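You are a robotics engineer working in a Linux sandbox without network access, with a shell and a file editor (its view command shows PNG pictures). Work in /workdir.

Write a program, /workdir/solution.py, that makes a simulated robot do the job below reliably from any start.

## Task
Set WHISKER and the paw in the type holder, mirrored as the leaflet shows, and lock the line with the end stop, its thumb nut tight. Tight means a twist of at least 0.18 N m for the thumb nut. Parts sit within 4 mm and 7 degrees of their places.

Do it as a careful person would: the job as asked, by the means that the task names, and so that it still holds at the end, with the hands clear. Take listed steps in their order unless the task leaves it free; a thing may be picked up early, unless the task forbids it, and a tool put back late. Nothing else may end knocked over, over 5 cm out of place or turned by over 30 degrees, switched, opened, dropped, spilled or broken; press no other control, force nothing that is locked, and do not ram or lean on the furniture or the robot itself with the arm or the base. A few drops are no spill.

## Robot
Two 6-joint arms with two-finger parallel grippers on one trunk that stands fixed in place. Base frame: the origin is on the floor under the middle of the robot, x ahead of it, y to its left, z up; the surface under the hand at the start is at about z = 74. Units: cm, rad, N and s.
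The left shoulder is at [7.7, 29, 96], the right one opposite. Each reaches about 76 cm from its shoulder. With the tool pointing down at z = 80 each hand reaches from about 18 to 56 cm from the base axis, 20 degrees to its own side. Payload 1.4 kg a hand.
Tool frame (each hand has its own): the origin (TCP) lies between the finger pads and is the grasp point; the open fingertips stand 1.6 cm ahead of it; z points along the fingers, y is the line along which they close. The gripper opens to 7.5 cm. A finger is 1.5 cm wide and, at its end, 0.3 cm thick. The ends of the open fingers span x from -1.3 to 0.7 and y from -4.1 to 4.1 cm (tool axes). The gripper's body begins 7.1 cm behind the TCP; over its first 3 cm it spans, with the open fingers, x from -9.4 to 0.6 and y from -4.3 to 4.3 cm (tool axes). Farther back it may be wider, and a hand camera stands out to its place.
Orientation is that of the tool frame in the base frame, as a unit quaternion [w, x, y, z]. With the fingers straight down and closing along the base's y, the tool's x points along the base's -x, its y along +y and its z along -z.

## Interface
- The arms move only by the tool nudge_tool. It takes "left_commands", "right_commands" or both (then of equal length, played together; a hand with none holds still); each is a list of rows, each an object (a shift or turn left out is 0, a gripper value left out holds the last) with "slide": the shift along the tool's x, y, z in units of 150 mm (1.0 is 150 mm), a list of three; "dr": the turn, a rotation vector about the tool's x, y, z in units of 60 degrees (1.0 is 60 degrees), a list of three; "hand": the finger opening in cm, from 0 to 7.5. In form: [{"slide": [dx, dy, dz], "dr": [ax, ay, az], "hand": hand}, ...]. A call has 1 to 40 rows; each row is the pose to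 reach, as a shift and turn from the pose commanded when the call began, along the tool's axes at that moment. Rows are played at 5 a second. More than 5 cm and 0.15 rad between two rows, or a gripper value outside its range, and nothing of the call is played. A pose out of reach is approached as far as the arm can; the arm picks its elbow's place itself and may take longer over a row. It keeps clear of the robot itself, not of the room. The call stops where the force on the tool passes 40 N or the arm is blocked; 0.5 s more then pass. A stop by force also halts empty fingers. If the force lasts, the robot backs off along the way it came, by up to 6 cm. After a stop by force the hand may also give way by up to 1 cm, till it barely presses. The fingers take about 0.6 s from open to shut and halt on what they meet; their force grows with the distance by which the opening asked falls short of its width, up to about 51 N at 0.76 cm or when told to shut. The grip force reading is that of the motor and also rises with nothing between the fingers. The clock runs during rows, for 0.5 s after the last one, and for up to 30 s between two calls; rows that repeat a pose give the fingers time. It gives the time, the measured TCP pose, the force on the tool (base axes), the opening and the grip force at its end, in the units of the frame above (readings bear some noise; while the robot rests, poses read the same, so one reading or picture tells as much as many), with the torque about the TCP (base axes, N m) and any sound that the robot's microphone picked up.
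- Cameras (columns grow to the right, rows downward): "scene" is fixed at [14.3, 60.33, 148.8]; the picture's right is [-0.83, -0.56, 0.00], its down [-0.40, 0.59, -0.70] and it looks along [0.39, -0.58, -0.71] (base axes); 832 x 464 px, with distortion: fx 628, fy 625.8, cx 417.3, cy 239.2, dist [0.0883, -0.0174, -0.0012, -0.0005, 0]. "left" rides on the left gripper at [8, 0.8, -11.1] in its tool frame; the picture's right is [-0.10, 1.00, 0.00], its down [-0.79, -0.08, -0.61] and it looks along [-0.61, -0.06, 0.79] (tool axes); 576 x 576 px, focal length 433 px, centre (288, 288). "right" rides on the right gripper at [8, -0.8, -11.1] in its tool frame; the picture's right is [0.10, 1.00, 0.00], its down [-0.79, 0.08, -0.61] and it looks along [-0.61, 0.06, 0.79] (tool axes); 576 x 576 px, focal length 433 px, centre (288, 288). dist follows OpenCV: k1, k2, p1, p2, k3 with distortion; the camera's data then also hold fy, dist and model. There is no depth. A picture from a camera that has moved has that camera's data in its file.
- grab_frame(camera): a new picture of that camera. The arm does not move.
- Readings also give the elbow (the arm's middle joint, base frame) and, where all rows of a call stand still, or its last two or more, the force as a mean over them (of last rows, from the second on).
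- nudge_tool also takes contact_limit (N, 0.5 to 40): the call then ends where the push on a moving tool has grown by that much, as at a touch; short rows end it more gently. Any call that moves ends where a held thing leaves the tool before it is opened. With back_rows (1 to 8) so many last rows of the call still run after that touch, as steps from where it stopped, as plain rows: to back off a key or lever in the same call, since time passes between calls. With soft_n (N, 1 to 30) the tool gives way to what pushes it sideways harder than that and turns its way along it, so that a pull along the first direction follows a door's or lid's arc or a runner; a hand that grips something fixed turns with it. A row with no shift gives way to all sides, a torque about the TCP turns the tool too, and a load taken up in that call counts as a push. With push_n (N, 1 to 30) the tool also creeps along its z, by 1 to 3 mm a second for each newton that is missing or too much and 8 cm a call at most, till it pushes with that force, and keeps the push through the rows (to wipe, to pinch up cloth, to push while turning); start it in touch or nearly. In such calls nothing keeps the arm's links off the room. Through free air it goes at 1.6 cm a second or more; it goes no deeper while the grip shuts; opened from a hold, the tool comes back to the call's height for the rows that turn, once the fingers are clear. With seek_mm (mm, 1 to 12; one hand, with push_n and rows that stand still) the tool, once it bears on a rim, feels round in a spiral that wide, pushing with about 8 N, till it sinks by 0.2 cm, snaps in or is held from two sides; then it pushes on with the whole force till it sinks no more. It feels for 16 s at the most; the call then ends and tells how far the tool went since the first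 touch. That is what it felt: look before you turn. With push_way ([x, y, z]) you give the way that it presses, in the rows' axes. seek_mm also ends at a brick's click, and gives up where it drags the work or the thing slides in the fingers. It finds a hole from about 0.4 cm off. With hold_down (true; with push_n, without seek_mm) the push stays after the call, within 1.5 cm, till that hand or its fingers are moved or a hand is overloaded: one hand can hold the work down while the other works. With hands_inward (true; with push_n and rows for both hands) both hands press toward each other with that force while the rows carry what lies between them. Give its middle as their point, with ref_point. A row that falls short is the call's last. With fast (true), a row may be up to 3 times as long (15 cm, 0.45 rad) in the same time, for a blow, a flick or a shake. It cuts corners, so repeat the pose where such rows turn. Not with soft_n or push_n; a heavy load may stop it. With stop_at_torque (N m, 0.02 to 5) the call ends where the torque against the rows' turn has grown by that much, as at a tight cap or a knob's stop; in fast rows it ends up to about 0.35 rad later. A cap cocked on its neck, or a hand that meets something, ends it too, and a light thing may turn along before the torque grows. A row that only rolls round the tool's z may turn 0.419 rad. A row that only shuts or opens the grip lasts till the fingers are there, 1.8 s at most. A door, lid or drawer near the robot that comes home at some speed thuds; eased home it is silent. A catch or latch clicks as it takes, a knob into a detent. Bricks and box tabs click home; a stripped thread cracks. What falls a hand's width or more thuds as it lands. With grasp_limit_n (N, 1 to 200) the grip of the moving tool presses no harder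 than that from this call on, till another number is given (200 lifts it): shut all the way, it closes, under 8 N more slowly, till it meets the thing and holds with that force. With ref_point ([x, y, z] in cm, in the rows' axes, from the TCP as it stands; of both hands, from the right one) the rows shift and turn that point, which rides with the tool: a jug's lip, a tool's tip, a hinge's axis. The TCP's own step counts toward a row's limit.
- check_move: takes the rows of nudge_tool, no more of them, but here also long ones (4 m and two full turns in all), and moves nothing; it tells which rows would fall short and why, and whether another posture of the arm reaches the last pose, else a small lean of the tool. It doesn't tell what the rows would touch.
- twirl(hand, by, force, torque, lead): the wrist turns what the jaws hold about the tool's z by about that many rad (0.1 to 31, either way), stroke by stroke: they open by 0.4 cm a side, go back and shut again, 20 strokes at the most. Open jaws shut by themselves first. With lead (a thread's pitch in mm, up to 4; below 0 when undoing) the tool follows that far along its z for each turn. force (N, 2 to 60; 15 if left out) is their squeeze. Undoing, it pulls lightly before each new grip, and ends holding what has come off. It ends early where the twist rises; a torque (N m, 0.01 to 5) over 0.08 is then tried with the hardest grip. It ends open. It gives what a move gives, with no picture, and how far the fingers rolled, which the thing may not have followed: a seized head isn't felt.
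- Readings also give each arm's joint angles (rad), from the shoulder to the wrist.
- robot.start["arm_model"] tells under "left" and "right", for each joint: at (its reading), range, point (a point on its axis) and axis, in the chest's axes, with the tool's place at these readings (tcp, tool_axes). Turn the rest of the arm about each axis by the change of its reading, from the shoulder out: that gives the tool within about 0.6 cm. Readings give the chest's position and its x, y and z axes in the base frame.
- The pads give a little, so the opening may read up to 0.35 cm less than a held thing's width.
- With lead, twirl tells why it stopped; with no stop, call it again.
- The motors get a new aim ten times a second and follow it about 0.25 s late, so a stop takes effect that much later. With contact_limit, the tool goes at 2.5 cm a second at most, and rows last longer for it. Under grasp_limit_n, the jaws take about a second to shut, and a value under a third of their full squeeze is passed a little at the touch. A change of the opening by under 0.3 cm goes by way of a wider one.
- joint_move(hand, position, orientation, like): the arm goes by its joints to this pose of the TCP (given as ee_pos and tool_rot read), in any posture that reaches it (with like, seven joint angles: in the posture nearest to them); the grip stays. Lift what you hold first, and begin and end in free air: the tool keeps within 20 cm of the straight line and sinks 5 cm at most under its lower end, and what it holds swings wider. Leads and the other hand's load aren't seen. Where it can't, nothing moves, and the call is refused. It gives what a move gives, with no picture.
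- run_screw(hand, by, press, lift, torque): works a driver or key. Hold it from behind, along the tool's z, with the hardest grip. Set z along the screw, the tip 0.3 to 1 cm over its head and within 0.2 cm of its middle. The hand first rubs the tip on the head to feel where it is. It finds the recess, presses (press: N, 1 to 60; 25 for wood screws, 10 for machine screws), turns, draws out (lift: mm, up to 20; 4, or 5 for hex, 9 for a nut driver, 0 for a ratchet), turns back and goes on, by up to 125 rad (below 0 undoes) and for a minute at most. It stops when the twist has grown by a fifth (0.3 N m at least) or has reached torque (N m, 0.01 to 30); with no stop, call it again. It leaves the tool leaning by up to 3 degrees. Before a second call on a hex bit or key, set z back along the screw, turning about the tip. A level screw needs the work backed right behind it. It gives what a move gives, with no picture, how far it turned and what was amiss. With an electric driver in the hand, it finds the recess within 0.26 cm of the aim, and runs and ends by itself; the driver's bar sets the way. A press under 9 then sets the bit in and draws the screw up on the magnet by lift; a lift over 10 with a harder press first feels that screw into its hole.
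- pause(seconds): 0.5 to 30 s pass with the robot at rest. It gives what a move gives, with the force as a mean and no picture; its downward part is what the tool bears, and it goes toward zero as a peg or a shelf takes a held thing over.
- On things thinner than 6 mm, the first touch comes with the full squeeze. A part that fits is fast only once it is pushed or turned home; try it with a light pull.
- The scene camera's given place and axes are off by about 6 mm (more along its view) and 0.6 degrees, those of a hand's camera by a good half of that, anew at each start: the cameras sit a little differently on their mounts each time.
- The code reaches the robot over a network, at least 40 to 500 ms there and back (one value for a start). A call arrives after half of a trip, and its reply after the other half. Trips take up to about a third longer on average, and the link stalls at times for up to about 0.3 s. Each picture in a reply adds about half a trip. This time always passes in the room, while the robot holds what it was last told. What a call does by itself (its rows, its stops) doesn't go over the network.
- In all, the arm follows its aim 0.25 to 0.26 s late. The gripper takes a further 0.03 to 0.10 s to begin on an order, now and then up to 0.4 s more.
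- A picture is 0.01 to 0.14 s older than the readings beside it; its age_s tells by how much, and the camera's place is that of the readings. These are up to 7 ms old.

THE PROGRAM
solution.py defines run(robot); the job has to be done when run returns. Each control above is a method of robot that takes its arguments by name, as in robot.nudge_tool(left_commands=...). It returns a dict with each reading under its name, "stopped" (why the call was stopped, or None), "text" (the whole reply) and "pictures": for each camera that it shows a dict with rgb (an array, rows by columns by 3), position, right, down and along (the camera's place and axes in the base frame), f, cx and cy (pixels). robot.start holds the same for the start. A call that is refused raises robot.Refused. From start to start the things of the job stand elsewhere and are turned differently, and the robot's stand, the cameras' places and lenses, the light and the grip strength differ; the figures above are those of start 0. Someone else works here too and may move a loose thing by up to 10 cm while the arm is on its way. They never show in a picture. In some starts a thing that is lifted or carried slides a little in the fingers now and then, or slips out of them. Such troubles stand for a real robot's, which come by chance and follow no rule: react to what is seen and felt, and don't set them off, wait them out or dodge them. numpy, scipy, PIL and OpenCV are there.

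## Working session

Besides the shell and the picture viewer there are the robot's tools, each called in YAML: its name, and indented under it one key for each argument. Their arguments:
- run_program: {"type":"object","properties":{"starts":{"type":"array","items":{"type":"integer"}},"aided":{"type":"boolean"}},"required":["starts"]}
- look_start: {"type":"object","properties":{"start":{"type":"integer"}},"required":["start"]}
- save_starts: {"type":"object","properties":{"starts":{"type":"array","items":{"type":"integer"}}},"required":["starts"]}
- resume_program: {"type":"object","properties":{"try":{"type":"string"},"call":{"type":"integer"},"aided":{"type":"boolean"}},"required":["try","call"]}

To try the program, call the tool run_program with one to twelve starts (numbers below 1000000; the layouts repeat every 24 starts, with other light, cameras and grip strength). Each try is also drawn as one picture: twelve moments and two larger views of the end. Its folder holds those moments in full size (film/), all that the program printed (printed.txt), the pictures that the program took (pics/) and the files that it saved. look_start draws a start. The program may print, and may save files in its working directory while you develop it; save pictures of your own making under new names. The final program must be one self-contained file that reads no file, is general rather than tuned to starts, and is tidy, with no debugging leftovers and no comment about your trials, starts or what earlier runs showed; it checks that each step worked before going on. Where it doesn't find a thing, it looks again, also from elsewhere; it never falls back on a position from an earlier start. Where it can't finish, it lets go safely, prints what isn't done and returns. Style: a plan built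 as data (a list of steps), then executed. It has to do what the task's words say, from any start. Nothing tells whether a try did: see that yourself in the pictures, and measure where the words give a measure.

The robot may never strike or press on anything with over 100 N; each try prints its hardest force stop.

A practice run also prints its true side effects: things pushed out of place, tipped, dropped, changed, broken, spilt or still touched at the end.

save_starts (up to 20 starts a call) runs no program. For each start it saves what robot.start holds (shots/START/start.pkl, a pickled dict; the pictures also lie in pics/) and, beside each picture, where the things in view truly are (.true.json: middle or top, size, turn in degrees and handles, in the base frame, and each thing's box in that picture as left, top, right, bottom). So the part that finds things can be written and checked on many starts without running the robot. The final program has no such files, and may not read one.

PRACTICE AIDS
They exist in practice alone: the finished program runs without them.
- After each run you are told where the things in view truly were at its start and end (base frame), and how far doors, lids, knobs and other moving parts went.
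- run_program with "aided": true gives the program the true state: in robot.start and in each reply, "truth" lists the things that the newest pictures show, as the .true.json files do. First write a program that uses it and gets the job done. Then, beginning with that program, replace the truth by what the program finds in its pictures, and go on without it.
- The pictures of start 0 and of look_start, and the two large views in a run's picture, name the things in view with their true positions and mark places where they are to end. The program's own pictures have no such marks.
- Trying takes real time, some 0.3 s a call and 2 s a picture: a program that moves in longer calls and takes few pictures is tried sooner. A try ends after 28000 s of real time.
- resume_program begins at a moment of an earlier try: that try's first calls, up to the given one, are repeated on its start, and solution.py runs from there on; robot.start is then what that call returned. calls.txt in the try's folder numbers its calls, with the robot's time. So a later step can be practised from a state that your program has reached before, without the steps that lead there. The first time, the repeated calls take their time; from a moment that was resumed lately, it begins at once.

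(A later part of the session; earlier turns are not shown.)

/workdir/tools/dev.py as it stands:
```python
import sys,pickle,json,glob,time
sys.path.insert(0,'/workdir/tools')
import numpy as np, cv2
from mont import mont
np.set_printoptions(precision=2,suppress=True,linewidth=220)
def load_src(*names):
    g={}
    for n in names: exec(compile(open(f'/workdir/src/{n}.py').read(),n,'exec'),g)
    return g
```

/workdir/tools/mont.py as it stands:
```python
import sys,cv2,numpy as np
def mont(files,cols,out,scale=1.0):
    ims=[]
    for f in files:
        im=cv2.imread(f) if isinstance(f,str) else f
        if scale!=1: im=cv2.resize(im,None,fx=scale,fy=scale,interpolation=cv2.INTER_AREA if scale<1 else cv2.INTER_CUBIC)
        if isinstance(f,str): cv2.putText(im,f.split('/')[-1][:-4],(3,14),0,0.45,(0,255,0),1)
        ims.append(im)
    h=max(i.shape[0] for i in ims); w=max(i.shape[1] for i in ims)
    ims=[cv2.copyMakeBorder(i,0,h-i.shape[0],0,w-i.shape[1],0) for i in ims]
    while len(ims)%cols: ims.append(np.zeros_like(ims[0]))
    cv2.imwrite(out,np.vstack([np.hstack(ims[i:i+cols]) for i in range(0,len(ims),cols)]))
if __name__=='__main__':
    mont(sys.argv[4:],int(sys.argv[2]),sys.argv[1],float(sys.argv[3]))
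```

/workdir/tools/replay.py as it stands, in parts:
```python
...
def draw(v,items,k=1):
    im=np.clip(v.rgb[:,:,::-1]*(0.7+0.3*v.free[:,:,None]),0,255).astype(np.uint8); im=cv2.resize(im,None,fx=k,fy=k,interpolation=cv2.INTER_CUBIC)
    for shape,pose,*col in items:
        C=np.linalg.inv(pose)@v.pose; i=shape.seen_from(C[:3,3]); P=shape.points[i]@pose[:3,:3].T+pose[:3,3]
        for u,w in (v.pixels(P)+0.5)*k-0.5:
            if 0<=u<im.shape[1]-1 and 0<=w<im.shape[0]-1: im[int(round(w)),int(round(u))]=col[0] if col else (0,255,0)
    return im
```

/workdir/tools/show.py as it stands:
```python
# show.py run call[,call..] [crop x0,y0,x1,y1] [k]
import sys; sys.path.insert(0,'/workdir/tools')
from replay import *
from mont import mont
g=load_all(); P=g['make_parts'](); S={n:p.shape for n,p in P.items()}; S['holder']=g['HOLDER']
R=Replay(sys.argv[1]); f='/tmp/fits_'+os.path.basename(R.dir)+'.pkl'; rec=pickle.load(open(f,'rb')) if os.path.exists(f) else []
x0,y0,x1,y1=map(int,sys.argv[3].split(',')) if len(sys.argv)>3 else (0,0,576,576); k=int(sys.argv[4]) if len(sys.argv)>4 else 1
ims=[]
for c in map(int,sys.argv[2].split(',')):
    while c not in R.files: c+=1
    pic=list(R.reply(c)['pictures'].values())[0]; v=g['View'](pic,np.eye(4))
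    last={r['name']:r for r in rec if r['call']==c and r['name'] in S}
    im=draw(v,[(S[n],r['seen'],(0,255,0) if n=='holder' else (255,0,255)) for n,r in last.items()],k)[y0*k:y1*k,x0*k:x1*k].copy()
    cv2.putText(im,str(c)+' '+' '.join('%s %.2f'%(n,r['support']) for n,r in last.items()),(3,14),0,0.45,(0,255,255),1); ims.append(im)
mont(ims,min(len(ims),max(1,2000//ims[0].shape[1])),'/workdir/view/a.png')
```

View /workdir/view/a.png

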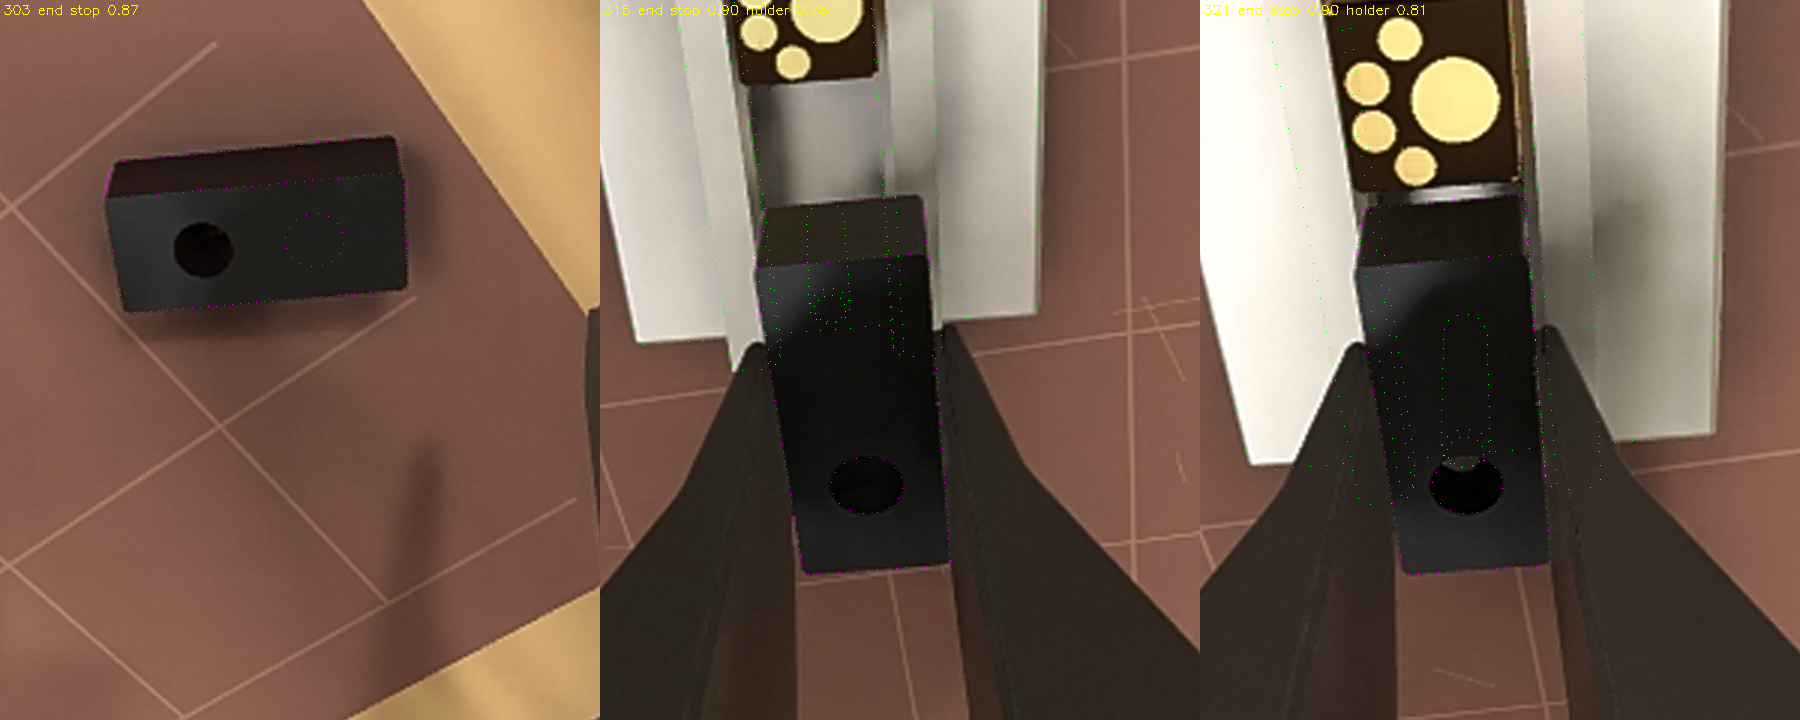

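```bash
cd /workdir && sed -i 's/im\[int(round(w)),int(round(u))\]=col\[0\] if col else (0,255,0)/im[int(round(w)):int(round(w))+2,int(round(u)):int(round(u))+2]=col[0] if col else (0,255,0)/' tools/replay.py && python3 tools/show.py 014_start21 321,323 130,0,460,340 3
```

```text
(no output)
```

View /workdir/view/a.png

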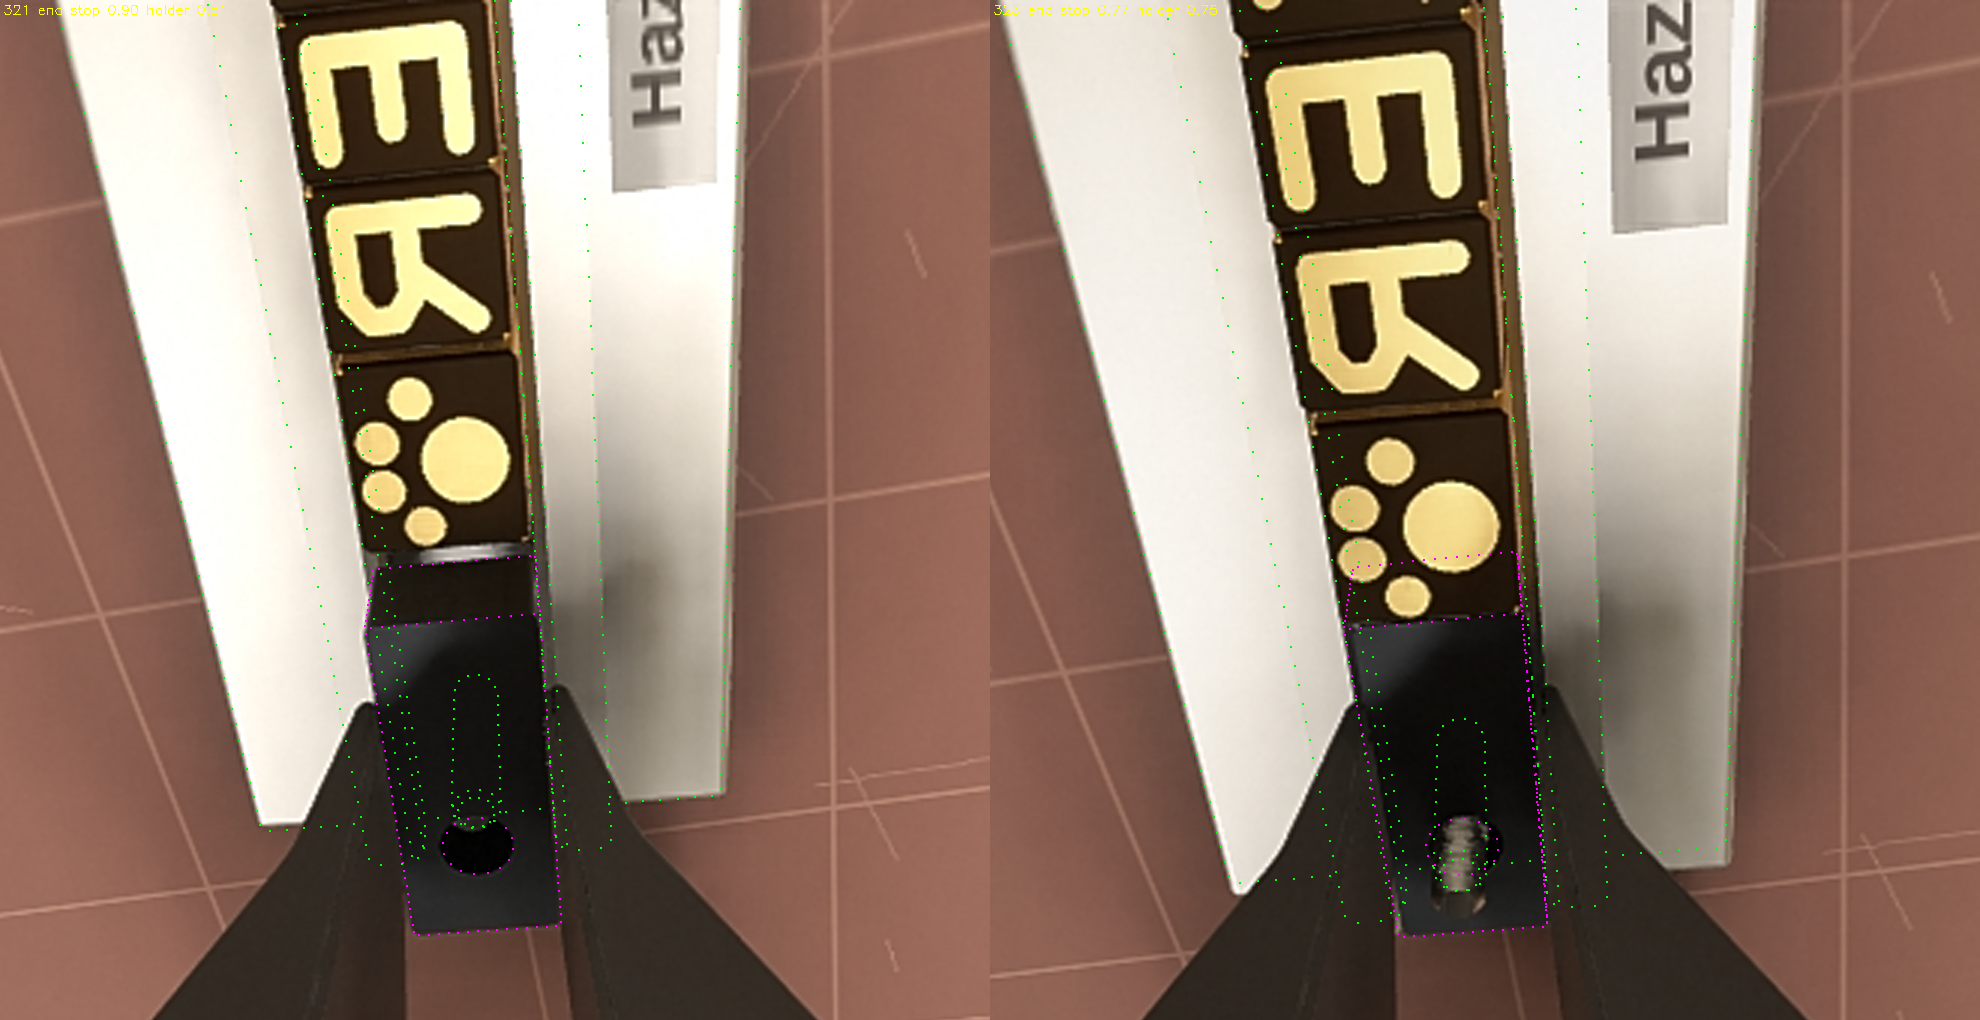

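```bash
cd /workdir && ls && wc -l src/*.py exp/*.py tools/*.py && cat src/a_base.py src/b_things.py
```

```text
exp
pics
runs
shots
solution.py
src
start0
tools
view
   143 src/a_base.py
    77 src/b_things.py
   190 src/c_view.py
   248 src/d_arm.py
   157 src/e_find.py
   187 src/f_bench.py
   279 src/g_hands.py
    40 src/z_dev.py
    13 exp/dither.py
    20 exp/dither2.py
    18 exp/first.py
    55 exp/second.py
    23 exp/survey.py
     5 tools/build.py
     8 tools/cached.py
    27 tools/calib0.py
     9 tools/dev.py
    31 tools/ffit.py
    45 tools/gfit.py
    51 tools/hfit.py
    36 tools/hfit2.py
    56 tools/kin.py
    67 tools/kin2.py
     6 tools/mkcache.py
    14 tools/mont.py
    42 tools/pfit.py
    43 tools/replay.py
    22 tools/rerun.py
    15 tools/show.py
    13 tools/summ.py
    23 tools/sv.py
    19 tools/t_cal.py
    15 tools/t_ease.py
    17 tools/t_parts.py
  2014 total
"""Set a line of brass type in the type holder and lock it with the end stop and the thumb nut.

Units: cm, rad, N and s. Poses are 4 x 4 matrices. The frame of a thing lies in the middle of its
underside; in the holder and in a type, x points to the closed end and y to the top of the letters.
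"""
import copy
import itertools
from dataclasses import dataclass
from functools import cached_property

import cv2
import numpy as np
from scipy import ndimage
from scipy.spatial import ConvexHull
from scipy.spatial.transform import Rotation

TABLE = 74.0
DEG = np.pi / 180
HANDS = ("left", "right")


# ---------------------------------------------------------------------------------- geometry

def turn(x=0.0, y=0.0, z=0.0):
    """The pose that is turned by this rotation vector."""
    pose = np.eye(4)
    pose[:3, :3] = cv2.Rodrigues(np.array([x, y, z], float))[0]
    return pose


def shift(x=0.0, y=0.0, z=0.0):
    pose = np.eye(4)
    pose[:3, 3] = x, y, z
    return pose


def inverse(pose):
    out = np.eye(4)
    out[:3, :3] = pose[:3, :3].T
    out[:3, 3] = -pose[:3, :3].T @ pose[:3, 3]
    return out


def carry(pose, points):
    return np.asarray(points, float) @ pose[:3, :3].T + pose[:3, 3]


def from_vector(v):
    return shift(*v[:3]) @ turn(*v[3:])


def to_vector(pose):
    return np.r_[pose[:3, 3], Rotation.from_matrix(pose[:3, :3]).as_rotvec()]


def flat(x, y, yaw, z=TABLE):
    return shift(x, y, z) @ turn(z=yaw)


def pointing(heading, tilt):
    """The fingers point down, tilted toward the heading; the hand's camera looks toward it, too."""
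    return turn(z=heading) @ turn(y=np.pi - tilt)


def yaw_of(pose):
    return np.arctan2(pose[1, 0] - pose[0, 1], pose[0, 0] + pose[1, 1])


def lean_of(pose):
    return np.arccos(np.clip(pose[2, 2], -1, 1))


def levelled(pose, z=TABLE):
    return flat(pose[0, 3], pose[1, 3], yaw_of(pose), z)


def apart(a, b):
    """The level distance between two poses."""
    return np.hypot(*(a[:2, 3] - b[:2, 3]))


def wrap(angle):
    return (angle + np.pi) % (2 * np.pi) - np.pi


def box(xs, ys, zs):
    return np.array(list(itertools.product(xs, ys, zs)), float)


def ring(radius, z, x=0.0, sides=16):
    a = np.linspace(0, 2 * np.pi, sides + 1)
    return np.c_[x + radius * np.cos(a), radius * np.sin(a), np.full(sides + 1, z)]


class Shape:
    """A union of convex solids and drawn lines, held as points along its edges."""

    def __init__(self, solids, lines=(), spacing=0.12):
        self.planes, self.corners = [], np.vstack([*solids, *lines])
        edges = []
        for points in solids:
            hull = ConvexHull(points)
            self.planes.append(np.unique(hull.equations.round(6), axis=0))
            normals = hull.equations[:, :3]
            for i, (face, others) in enumerate(zip(hull.simplices, hull.neighbors)):
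                for k, j in enumerate(others):
                    if j > i and normals[i] @ normals[j] < 0.9999:
                        edges.append((*points[np.delete(face, k)], normals[i], normals[j]))
        up = np.array([0.0, 0.0, 1.0])
        for line in lines:
            edges += [(a, b, up, -up) for a, b in zip(line, line[1:])]
        samples = []
        for a, b, n1, n2 in edges:
            length = np.linalg.norm(b - a)
            count = max(1, round(length / spacing))
            samples += [(a + (b - a) * (k + 0.5) / count, (b - a) / length, n1, n2) for k in range(count)]
        self.points, self.tangents, self.n1, self.n2 = map(np.array, zip(*samples))
        self.sharp = np.sum(self.n1 * self.n2, 1) < 0.82
        self.middle = (self.corners.min(0) + self.corners.max(0)) / 2

    def distance(self, points):
        """About how far the nearest of these points is from the shape (all in its own frame)."""
        return min((points @ planes[:, :3].T + planes[:, 3]).max(1).min() for planes in self.planes)

    def hides(self, points, eye):
        """Which of the points this shape hides from the eye (all in its own frame)."""
        hidden = np.zeros(len(points), bool)
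        for planes in self.planes:
            start = points @ planes[:, :3].T + planes[:, 3] + 0.015
            rate = (eye - points) @ planes[:, :3].T
            t = -start / np.where(np.abs(rate) < 1e-9, 1e-9, rate)
            enter = np.where(rate < 0, t, 0).max(1)
            leave = np.where(rate >= 0, t, 1).min(1)
            hidden |= np.maximum(enter, 0) < leave
        return hidden

    def seen_from(self, eye):
        """The indices of the edge points that show as an edge from there."""
        front1 = np.sum(self.n1 * (eye - self.points), 1) > 0
        front2 = np.sum(self.n2 * (eye - self.points), 1) > 0
        index = np.flatnonzero(np.where(self.sharp, front1 | front2, front1 ^ front2))
        return index[~self.hides(self.points[index], eye)]



# ---------------------------------------------------------------------------------- the things

PLATE, RAIL_TOP, CLOSED_END, STUD_X, STUD_TOP = 1.2, 2.2, 8.29, -7.61, 4.0
DEPTH, FACE, RELIEF = 1.8, 2.1, 2.3
RAIL = np.array([(x, y, z) for x in (-9.7, 9.7)
                 for y, z in ((0.95, PLATE), (1.72, PLATE), (1.72, RAIL_TOP), (1.1, RAIL_TOP), (0.95, 2.0))])
HOLDER = Shape([box((-9.67, 9.67), (-3.4, 3.4), (0, PLATE)), RAIL, RAIL * [1, -1, 1],
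                box((CLOSED_END, 9.7), (-0.95, 0.95), (PLATE, 2.16)),
                np.vstack([ring(r, z, STUD_X, 12) for r, z in ((0.3, PLATE), (0.3, 3.93), (0.23, STUD_TOP))])],
               spacing=0.25)

# Each type's width and the strokes of its mirrored face; a stroke of one point carries its radius.
H = 0.595
FACES = {
    "W": (2.2, [[(-0.83, H), (-0.42, -H), (0, 0.34), (0.42, -H), (0.83, H)]]),
    "H": (1.7, [[(-0.58, H), (-0.58, -H)], [(0.58, H), (0.58, -H)], [(-0.58, 0), (0.58, 0)]]),
    "I": (1.1, [[(-0.27, H), (0.27, H)], [(-0.27, -H), (0.27, -H)], [(0, H), (0, -H)]]),
    "S": (1.4, [[(-0.43, 0.39), (-0.23, H), (0.23, H), (0.43, 0.39), (0.43, 0.21), (0.23, 0.03),
                 (-0.23, -0.03), (-0.43, -0.21), (-0.43, -0.39), (-0.23, -H), (0.23, -H), (0.43, -0.39)]]),
    "K": (1.6, [[(0.53, H), (0.53, -H)], [(0.53, -0.15), (-0.49, H)], [(0.16, 0.11), (-0.53, -H)]]),
    "E": (1.3, [[(-0.38, H), (0.38, H), (0.38, -H), (-0.38, -H)], [(0.38, 0), (-0.23, 0)]]),
    "R": (1.5, [[(0.48, -H), (0.48, H), (-0.21, H), (-0.43, 0.43), (-0.43, 0.17), (-0.21, 0), (0.48, 0)],
                [(0, 0), (-0.48, -H)]]),
    "paw": (2.0, [(0, -0.32, 0.46), (0.255, 0.56, 0.23), (-0.255, 0.56, 0.23), (0.675, 0.17, 0.23),
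                  (-0.675, 0.17, 0.23)]),
}


@dataclass(eq=False)
class Part:
    """A loose part. size is that of its body, place its pose in the holder, and alike the number of
    turns about z in which it looks the same (0: any). pose is where it was last seen."""
    name: str
    size: np.ndarray
    shape: Shape
    place: np.ndarray
    alike: int = 1
    glyph: np.ndarray = None
    pose: np.ndarray = None
    lost: np.ndarray = None

    def lose(self, pose):
        """It is no longer where it was thought to be."""
        self.pose, self.lost = None, np.r_[pose[:2, 3], TABLE]


def glyph_picture(strokes):
    """The face's relief on a grid of 0.01 cm whose middle is at 200, 200."""
    picture = np.zeros((401, 401), np.uint8)
    for stroke in strokes:
        if isinstance(stroke, tuple):
            x, y, radius = (round(100 * v) for v in stroke)
            cv2.circle(picture, (200 + x, 200 + y), radius, 1, -1)
        else:
            cv2.polylines(picture, [np.rint(200 + 100 * np.array(stroke)).astype(np.int32)], False, 1, 28)
    return picture


def make_parts():
    parts, end = {}, CLOSED_END
    for name, (width, strokes) in FACES.items():
        glyph = glyph_picture(strokes)
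        lines = []
        for contour in cv2.findContours(glyph, cv2.RETR_LIST, cv2.CHAIN_APPROX_NONE)[0]:
            line = (cv2.approxPolyDP(contour, 1.5, True)[:, 0] - 200) / 100
            lines.append(np.c_[np.vstack([line, line[0]]), np.full(len(line) + 1, RELIEF)])
        shape = Shape([box((-width / 2, width / 2), (-DEPTH / 2, DEPTH / 2), (0, FACE))], lines)
        parts[name] = Part(name, np.array([width, DEPTH, FACE]), shape, shift(end - width / 2, 0, PLATE),
                           2 if name in "HIS" else 1, cv2.GaussianBlur(np.float32(glyph), (0, 0), 6))
        end -= width
    stop = Shape([box((-2.1, 2.1), (-DEPTH / 2, DEPTH / 2), (0, 1.4))], [ring(0.42, 1.4, -0.8)])
    parts["end stop"] = Part("end stop", np.array([4.2, DEPTH, 1.4]), stop, shift(STUD_X + 0.8, 0, PLATE))
    nut = Shape([np.vstack([ring(1.34, 0, sides=32), ring(1.34, 1.6, sides=32)])], [ring(0.32, 1.6)])
    parts["thumb nut"] = Part("thumb nut", np.array([2.7, 2.7, 1.6]), nut, shift(STUD_X, 0, PLATE + 1.4), 0)
    return parts
```

```bash
cd /workdir && cat src/c_view.py src/d_arm.py
```

```text
# ---------------------------------------------------------------------------------- pictures

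@dataclass
class Fit:
    """Where a thing was found, the share of its edges that is in view and of those that the picture bears
    out, and the covariance of what the picture alone tells (shift and turn about the shape's middle)."""
    pose: np.ndarray
    support: float = 0.0
    shown: float = 0.0
    cov: np.ndarray = None

    def follow(self, new, shape, drift):
        """Weigh this against a newer fit, the thing having drifted by about so much in between."""
        middle = shift(*shape.middle)
        change = to_vector(inverse(self.pose @ middle) @ new.pose @ middle)
        prior = self.cov + np.diag(drift) ** 2
        weight = np.linalg.inv(prior + new.cov)
        if change @ weight @ change > 25:
            return new
        gain = prior @ weight
        pose = self.pose @ middle @ from_vector(gain @ change) @ inverse(middle)
        return Fit(pose, new.support, new.shown, prior - gain @ prior)


class View:
    """An undistorted picture, the pose of its camera and the mask of what the own hand hides."""

    def __init__(self, picture, pose=None):
        rgb = picture["rgb"]
        self.matrix = np.array([[picture["f"], 0, picture["cx"] - 0.5],
                                [0, picture.get("fy", picture["f"]), picture["cy"] - 0.5], [0, 0, 1]])
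        if picture.get("dist") is not None:
            rgb = cv2.undistort(rgb, self.matrix, np.asarray(picture["dist"], float))
        self.rgb = rgb.astype(np.float32)
        self.tone = cv2.GaussianBlur(np.log(self.rgb + 20), (0, 0), 0.6)
        self.pose = self.given_pose(picture) if pose is None else pose
        self.free = np.ones(rgb.shape[:2], np.uint8)

    @staticmethod
    def given_pose(picture):
        pose = shift(*picture["position"])
        u, _, v = np.linalg.svd(np.c_[picture["right"], picture["down"], picture["along"]])
        pose[:3, :3] = u @ v
        return pose

    def pixels(self, points):
        p = carry(inverse(self.pose), points) @ self.matrix.T
        return p[..., :2] / np.maximum(p[..., 2:], 1e-3)

    def cover(self, points, margin=3):
        """Mask the convex solid with these corners."""
        outline = [cv2.convexHull(np.round(self.pixels(points)).astype(np.int32))]
        cv2.fillPoly(self.free, outline, 0)
        cv2.polylines(self.free, outline, True, 0, 2 * margin)

    @staticmethod
    def sample(image, pixels, mode=cv2.INTER_LINEAR):
        pixels = pixels.astype(np.float32)
        out = cv2.remap(image, pixels.reshape(len(pixels), -1, 2), None, mode)
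        return out.reshape(pixels.shape[:-1] + image.shape[2:])

    def shows(self, pixels):
        return self.sample(self.free, pixels, cv2.INTER_NEAREST) > 0

    def plan(self, pose, xs, ys):
        """The colours on a grid in the x-y plane of the pose, and where they are valid."""
        x, y = np.meshgrid(xs, ys)
        pixels = self.pixels(carry(pose, np.dstack([x, y, np.zeros_like(x)])))
        return self.sample(self.rgb, pixels), self.shows(pixels)

    def edges(self, shape, pose, index):
        """Where these edge points are in the picture, and which way their edges run there."""
        points = carry(pose, shape.points[index])
        pixels = self.pixels(points)
        along = self.pixels(points + 0.01 * shape.tangents[index] @ pose[:3, :3].T) - pixels
        return pixels, along / (np.linalg.norm(along, axis=1, keepdims=True) + 1e-9)

    @cached_property
    def edge_maps(self):
        """For eight directions: how clearly an edge runs that way near each pixel."""
        gx, gy = (cv2.Sobel(self.tone, -1, *d, scale=1 / 8) for d in ((1, 0), (0, 1)))
        contrast = np.array([np.linalg.norm(gy * np.cos(a) - gx * np.sin(a), axis=2)
                             for a in np.arange(8, dtype=np.float32) * np.pi / 8])
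        strength = (contrast - np.roll(contrast, 4, axis=0)) / (contrast + 0.08) * self.free
        return ndimage.gaussian_filter(strength, (0, 1.2, 1.2))

    def scan(self, shape, poses, radius):
        """Slide the shape in each of these poses over the bench, and give the pose with the most edges."""
        best = (-np.inf, None)
        slides = box(*[np.arange(-radius, radius + 0.01, 0.12)] * 2, (0,))
        for pose in poses:
            pixels, along = self.edges(shape, pose, shape.seen_from(carry(inverse(pose), self.pose[:3, 3]))[::2])
            middle = carry(pose, shape.middle)
            at = np.rint(pixels + (self.pixels(middle + slides) - self.pixels(middle))[:, None]).astype(int)
            at = np.clip(at, 0, np.array(self.free.shape[::-1]) - 1)
            ways = np.rint(np.arctan2(along[:, 1], along[:, 0]) * 8 / np.pi).astype(int) % 8
            scores = self.edge_maps[ways, at[..., 1], at[..., 0]].mean(1)
            if scores.max() > best[0]:
                best = scores.max(), shift(*slides[scores.argmax()]) @ pose
        return best[1]

    def edge_profiles(self, shape, pose, reach, others):
        """For the visible edge points: the picture's contrast at half pixels across each edge, and how
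        far the point goes across it with a small shift and turn of the shape about its middle."""
        index = shape.seen_from(carry(inverse(pose), self.pose[:3, 3]))
        possible = len(index)
        points = carry(pose, shape.points[index])
        clear = self.shows(self.pixels(points)) if possible else np.zeros(0, bool)
        for other, place in others:
            back = inverse(place)
            clear &= ~other.hides(carry(back, points), carry(back, self.pose[:3, 3]))
        index, points = index[clear], points[clear]
        if len(index) < 12:
            return None
        pixels, along = self.edges(shape, pose, index)
        across = along[:, ::-1] * [1, -1]
        slope = np.stack([np.sum((self.pixels(points + 0.01 * axis) - pixels) * across, 1) * 100
                          for axis in pose[:3, :3].T], 1)
        jacobian = np.c_[slope, np.cross(shape.points[index] - shape.middle, slope)]
        steps = np.arange(-2 * reach - 1, 2 * reach + 2) / 2
        line = pixels[:, None] + steps[:, None] * across[:, None]
        tone = sum(self.sample(self.tone, line + k * along[:, None]) for k in (-1.0, 0.0, 1.0)) / 3
        contrast = np.linalg.norm(tone[:, 2:] - tone[:, :-2], axis=2)
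        valid = self.shows(line)
        contrast[~(valid[:, 2:] & valid[:, :-2])] = 0
        return contrast, jacobian, len(index) / possible

    def fit(self, shape, pose, spread, others=(), reach=8):
        """Lay the shape's edges on those of the picture. spread: how unsure the first guess is, as
        shifts along and turns about the shape's axes."""
        spread = np.asarray(spread, float)
        start = pose

        def moved(vector):
            return start @ shift(*shape.middle) @ from_vector(vector) @ shift(*-shape.middle)

        vector = np.zeros(6)
        if reach > 2:
            found = self.edge_profiles(shape, pose, reach, others)
            if found is None:
                return Fit(pose)
            vector = self.search(*found[:2], spread, reach)
        for _ in range(3):
            found = self.edge_profiles(shape, moved(vector), 3, others)
            if found is None:
                return Fit(pose)
            contrast, jacobian, shown = found
            peaks, weights = self.peaks(contrast)
            change, rows = np.zeros(6), np.arange(len(peaks))
            for scale in (1.2, 0.9, 0.7, 0.6):
                misses = peaks - (jacobian @ change)[:, None]
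                likely = weights / (1 + (misses / scale) ** 2) ** 2
                best = likely.argmax(1)
                weighted = jacobian.T * likely[rows, best]
                change = np.linalg.solve(weighted @ jacobian + np.diag(spread ** -2),
                                         weighted @ peaks[rows, best] - vector / spread ** 2)
            vector = vector + change
        hits = (np.abs(misses[rows, best]) < 0.9) * weights[rows, best]
        cov = np.linalg.inv(weighted @ jacobian / 6 + np.diag([0.1] * 3 + [10.0] * 3))
        return Fit(moved(vector), float(hits.mean()), shown, cov)

    @staticmethod
    def search(contrast, jacobian, spread, reach):
        """A narrowing random search for the small move that puts the most contrast under the edges."""
        rng = np.random.default_rng(0)
        keep = rng.permutation(len(contrast))[:400]
        contrast, jacobian = contrast[keep], jacobian[keep]
        strength = contrast / (contrast + 0.08)
        strength -= ndimage.gaussian_filter1d(strength, 8, axis=1, mode="nearest")
        rows = np.arange(len(keep))
        mean, cov = np.zeros(6), np.diag(spread ** 2)
        for blur in (3.0, 2.5, 2.0, 1.5, 1.0, 0.7):
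            table = np.pad(ndimage.gaussian_filter1d(strength, blur, axis=1), ((0, 0), (1, 1)))
            tries = rng.multivariate_normal(mean, cov, 1500)
            columns = np.clip(np.rint(2 * (tries @ jacobian.T + reach)).astype(int) + 1, 0, table.shape[1] - 1)
            score = table[rows, columns].mean(1) - 0.001 * np.sum((tries / spread) ** 2, 1)
            best = tries[np.argsort(-score)[:40]]
            mean, cov = best[:10].mean(0), 1.3 * np.cov(best.T) + np.diag((0.02 * spread) ** 2)
        return mean

    @staticmethod
    def peaks(contrast):
        """The offsets in pixels and the weights of the contrast's maxima; elsewhere the weight is 0."""
        a, b, c = contrast[:, :-2], contrast[:, 1:-1], contrast[:, 2:]
        top = (b > a) & (b >= c) & (a > 0) & (c > 0)
        fine = np.where(top, 0.5 * (a - c) / np.minimum(a - 2 * b + c, -1e-9), 0)
        offsets = (np.arange(b.shape[1]) - (b.shape[1] - 1) / 2 + fine) / 2
        return offsets, top * b ** 2 / (b ** 2 + 0.04 ** 2)



# ---------------------------------------------------------------------------------- the arms

SHOULDER = np.array([6.0, 30.0, 96.0])
LINKS = np.array([26.4, 25.225, 7.4])
SHOULDER_OFFSET, ELBOW_BEND = 2.0, -1.811
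WRIST_TO_TCP = np.array([4.4, 0.0, 16.63])
LOWEST = np.array([-2.58, -1.535, 0.45, -1.535, 0.035, -2.059])
HIGHEST = np.array([3.01, 2.059, 3.054, 1.535, 3.106, 2.059])
DROOP = np.array([0.0, -0.005, -0.003, 0.0, 0.0, 0.0])
MIRROR = np.diag([1.0, -1.0, 1.0, 1.0])
OPEN, TIP = 7.5, 1.55

# One finger in the tool's axes, with its pad at y = 0: the outline that the camera sees, and its bulk.
FINGER_LINE = np.array([(-3.83, 0, -3.0), (-1.49, 0, 0.54), (-0.48, 0, TIP), (0.6, 0, TIP), (0.6, 0.26, TIP),
                        (0.62, 0.73, -1.17), (0.65, 1.88, -4.0)])
FINGER_BULK = [np.vstack([FINGER_LINE[1:6], (-0.48, 0.26, TIP), (-2.62, 0, -1.17), (-2.62, 0.73, -1.17)]),
               np.vstack([box((-2.62, 0.62), (0, 0.73), (-1.17,)), box((-5.8, 0.7), (0, 2.8), (-6.0,))])]
FINGER_POINTS = Shape(FINGER_BULK, spacing=0.4).points
BODY_POINTS = np.vstack([Shape([box((-9.4, 0.6), (-4.5, 4.5), (-12, -7))], spacing=2).points,
                         *[ring(np.sqrt(2.4 ** 2 - z ** 2), z - 12, 8.7, 8) for z in (-2.3, -1.3, 0, 1.3, 2.3)]])


def both_fingers(points, opening):
    return [(points + [0, opening / 2, 0]) * [1, side, 1] for side in (1, -1)]


def link_angles(q):
    return np.cumsum(q[1:4]) + [-np.pi / 2, ELBOW_BEND, -np.pi / 2]


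def tremble(q):
    """How far the commands have to swing from row to row to just keep each joint from sticking."""
    return np.array([0.017, 0.009 + 0.001 * LINKS @ np.cos(link_angles(q)), -0.028, 0.025, 0.028, 0.027])


def forward(hand, q):
    """The tool's pose at these six joint angles."""
    a = link_angles(q)
    wrist = shift(SHOULDER_OFFSET + LINKS @ np.cos(a), 0, -LINKS @ np.sin(a))
    pose = (shift(*SHOULDER) @ turn(z=-q[0]) @ wrist @ turn(y=a[2] - np.pi / 2) @ turn(x=q[4] - np.pi / 2)
            @ pointing(q[5], 0) @ shift(*WRIST_TO_TCP))
    return pose if hand == "left" else MIRROR @ pose @ MIRROR


def backward(hand, pose):
    """The joint angles for this pose of the tool, or None if it is too far."""
    if hand == "right":
        pose = MIRROR @ pose @ MIRROR
    wrist = carry(pose, -WRIST_TO_TCP) - SHOULDER
    q0 = -np.arctan2(wrist[1], wrist[0])
    r = (turn(z=q0) @ pose)[:3, :3] * [-1, 1, -1]
    pitch, roll, spin = np.arctan2(r[0, 2], r[2, 2]), -np.arcsin(r[1, 2]), np.arctan2(r[1, 0], r[1, 1])
    u = np.hypot(*wrist[:2]) - SHOULDER_OFFSET + LINKS[2] * np.sin(pitch)
    v = -wrist[2] - LINKS[2] * np.cos(pitch)
    cosine = (u * u + v * v - LINKS[0] ** 2 - LINKS[1] ** 2) / (2 * LINKS[0] * LINKS[1])
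    if abs(cosine) > 1:
        return None
    bend = np.arccos(cosine)
    q1 = np.arctan2(v, u) - np.arctan2(LINKS[1] * np.sin(bend), LINKS[0] + LINKS[1] * cosine) + np.pi / 2
    q2 = bend - ELBOW_BEND - np.pi / 2
    return np.array([q0, q1, q2, pitch + np.pi - q1 - q2, roll + np.pi / 2, spin])


def read_pose(reading, hand):
    w, x, y, z = reading[hand + "_tool_rot"]
    return shift(*reading[hand + "_ee_pos"]) @ turn(*Rotation.from_quat([x, y, z, w]).as_rotvec())


class Setback(Exception):
    """A step didn't work as meant; it may be tried again."""


class Calibration:
    """A Kalman filter over how each arm is off its readings (joint offsets, sag and the seat of the
    tool) and where the holder lies, which serves as the landmark."""
    ARM_DOUBT = np.r_[np.array([1, 2.5, 2, 2, 1.5, 2]) * DEG, np.full(3, DEG), np.full(3, 0.2), np.full(3, 0.5 * DEG)]

    def __init__(self):
        self.state = np.zeros(33)
        self.cov = np.diag(np.r_[self.ARM_DOUBT, self.ARM_DOUBT, 10, 10, 1] ** 2)
        for hand in HANDS:
            q = backward("left", shift(40, 18, 84) @ pointing(0, 0))
            self.update(lambda state: (self.tool(hand, q, state) - forward(hand, q))[:3, 3], 0.6 ** 2 * np.eye(3))

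    def tool(self, hand, q, state=None):
        """Where the tool truly is at these readings."""
        flaws = (self.state if state is None else state)[15 * HANDS.index(hand):][:15]
        load = np.cumsum((np.cos(link_angles(q)) * [0.8, 0.55, 0.12])[::-1])[::-1]
        return forward(hand, q + flaws[:6] + np.r_[0, load * flaws[6:9], 0, 0]) @ from_vector(flaws[9:])

    @property
    def holder(self):
        return flat(*self.state[30:])

    def loosen_holder(self, cm, rad, pose=None):
        self.cov[30:, 30:] += np.diag([cm, cm, rad]) ** 2
        if pose is not None:
            self.state[30:] = *pose[:2, 3], yaw_of(pose)

    def update(self, residual, noise):
        """Move the state so that this function of it comes near zero, unless that is too unlikely."""
        state = self.state
        for _ in range(2):
            now = residual(state)
            slope = np.array([residual(state + 1e-4 * step) - now for step in np.eye(len(state))]).T / 1e-4
            surprise = now + slope @ (self.state - state)
            weight = np.linalg.inv(slope @ self.cov @ slope.T + noise)
            gain = self.cov @ slope.T @ weight
            state = self.state - gain @ surprise
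        if surprise @ weight @ surprise > 28:
            return False
        self.state, self.cov = state, self.cov - gain @ slope @ self.cov
        return True

    def see_holder(self, view, fit):
        """Learn from a sight of the holder. If it doesn't agree with the last, the holder was moved."""
        seen = inverse(view.pose) @ fit.pose @ shift(*HOLDER.middle)

        def residual(state):
            middle = flat(*state[30:]) @ shift(*HOLDER.middle)
            return to_vector(inverse(middle) @ self.tool(view.arm.hand, view.joints, state) @ view.arm.eye @ seen)

        far = 0.009 * np.linalg.norm(seen[:3, 3])
        noise = fit.cov + np.diag([far] * 3 + [0.5 * DEG] * 3) ** 2
        if self.update(residual, noise):
            return True
        before = self.state.copy(), self.cov.copy()
        self.loosen_holder(10, 1, fit.pose)
        if self.update(residual, noise):
            return True
        self.state, self.cov = before
        return False


class Arm:
    """One arm with its hand and camera. Poses are true ones, as far as the calibration knows."""

    def __init__(self, robot, hand, calibration):
        self.robot, self.hand, self.calibration = robot, hand, calibration
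        self.side = 1 if hand == "left" else -1
        self.shoulder = SHOULDER * [1, self.side, 1]
        self.take(robot.start)
        self.aim = self.joints
        self.droop = DROOP
        self.mount = inverse(read_pose(robot.start, hand)) @ View.given_pose(robot.start["pictures"][hand])
        self.eye = self.mount

    def take(self, reading):
        self.reading = reading
        self.joints = backward(self.hand, read_pose(reading, self.hand))
        self.opening = reading[self.hand + "_grip_width"]

    @property
    def pose(self):
        return self.calibration.tool(self.hand, self.joints)

    def bearing(self, point):
        return np.arctan2(*(point - self.shoulder)[1::-1])

    def solve(self, pose, margin=0.08):
        """The readings at which the tool has this pose, or None if the arm can't take it."""
        nominal = pose
        for _ in range(3):
            q = backward(self.hand, nominal)
            if q is None:
                return None
            nominal = nominal @ inverse(self.calibration.tool(self.hand, q)) @ pose
        return q if np.all((q > LOWEST + margin) & (q < HIGHEST - margin)) else None

    def play(self, path, opening=None, **options):
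        """Command these joint angles one after the other. False if the arm was stopped."""
        rows = []
        for q in path:
            last = rows[-1] if rows else self.aim
            step = to_vector(inverse(forward(self.hand, last)) @ forward(self.hand, q))
            count = int(max(np.linalg.norm(step[:3]) / 4.5, np.linalg.norm(step[3:]) / 0.135)) + 1
            rows += list(np.linspace(last, q, count + 1)[1:])
        for first in range(0, len(rows), 40):
            back, commands = inverse(forward(self.hand, self.aim)), []
            for q in rows[first:first + 40]:
                step = to_vector(back @ forward(self.hand, q))
                commands.append({"slide": list(step[:3] / 15), "dr": list(step[3:] / (60 * DEG))})
                if opening is not None:
                    commands[-1]["hand"] = float(np.clip(opening, 0, OPEN))
            self.take(self.robot.nudge_tool(**{self.hand + "_commands": commands}, **options))
            self.aim = q
            if self.reading["stopped"] or "out of reach" in self.reading["text"]:
                self.aim = self.joints
                return False
        return True

    def line(self, q):
        """Steps at an easy pace from the last command to these readings."""
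        reach = np.linalg.norm((forward(self.hand, q) - forward(self.hand, self.aim))[:3, 3])
        count = int(max(reach / 2.5, np.abs(q - self.aim).max() / 0.1)) + 1
        return np.linspace(self.aim, q + self.droop, count + 1)[1:]

    def move(self, pose, opening=None):
        """A short plain move. Friction leaves the tool up to a centimetre behind."""
        return self.play(self.line(self.reach(pose)), opening)

    def ease(self, pose, opening=None, pace=0.4, free=True):
        """A short exact move: the commands tremble, so that the joints don't stick and the arm gives way
        like a spring of about 3 N a cm. pace: cm a row. In free air the arm's droop is learnt, too."""
        q = self.reach(pose)
        count = int(np.linalg.norm((pose - self.pose)[:3, 3]) / pace) + 1
        path = np.vstack([np.linspace(self.aim, q + self.droop, count + 1)[1:], np.tile(q + self.droop, (11, 1))])
        strength = np.r_[np.full(count, 1.3), np.linspace(1.5, 0.6, 10), 0] * (-1) ** np.arange(len(path))
        if not self.play(path + np.outer(strength, tremble(q)), opening):
            raise Setback(f"the {self.hand} arm was stopped")
        if free:
            self.droop = np.clip(self.droop + 0.3 * (q - self.joints), DROOP - 0.01, DROOP + 0.01)

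    def reach(self, pose):
        q = self.solve(pose, 0.02)
        if q is None:
            raise Setback(f"the {self.hand} arm can't reach a pose")
        return q

    def grip(self, opening, force=200):
        return self.play([self.aim], opening, grasp_limit_n=force)

    def look(self):
        picture = self.robot.grab_frame(camera=self.hand)["pictures"][self.hand]
        view = View(picture)
        view.arm, view.joints = self, backward(self.hand, view.pose @ inverse(self.mount))
        view.pose = self.eye
        for bulk in FINGER_BULK:
            for finger in both_fingers(bulk, self.opening):
                view.cover(finger, 14 if self.eye is self.mount else 3)
        view.cover(box((-9.4, 0.7), (-8, 8), (-9, -6.1)), 8)
        self.aim_view(view)
        return view

    def aim_view(self, view):
        view.pose = self.calibration.tool(self.hand, view.joints) @ self.eye

    def find_fingers(self, views):
        """Learn how the camera sits from where the open fingers show in its pictures."""
        fingers, offsets = Shape([], both_fingers(FINGER_LINE, self.opening)), []
        for view in views:
            bare = copy.copy(view)
            bare.pose, bare.free = self.mount, np.ones_like(view.free)
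            fit = bare.fit(fingers, np.eye(4), [0.3, 0.3, 0.3, 1e-4, 1e-4, 1e-4], reach=26)
            offsets.append(bare.fit(fingers, fit.pose, [0.1, 0.1, 0.2, 1e-4, 1e-4, 1e-4], reach=4).pose[:3, 3])
        self.eye = shift(*-np.median(offsets, axis=0)) @ self.mount
```

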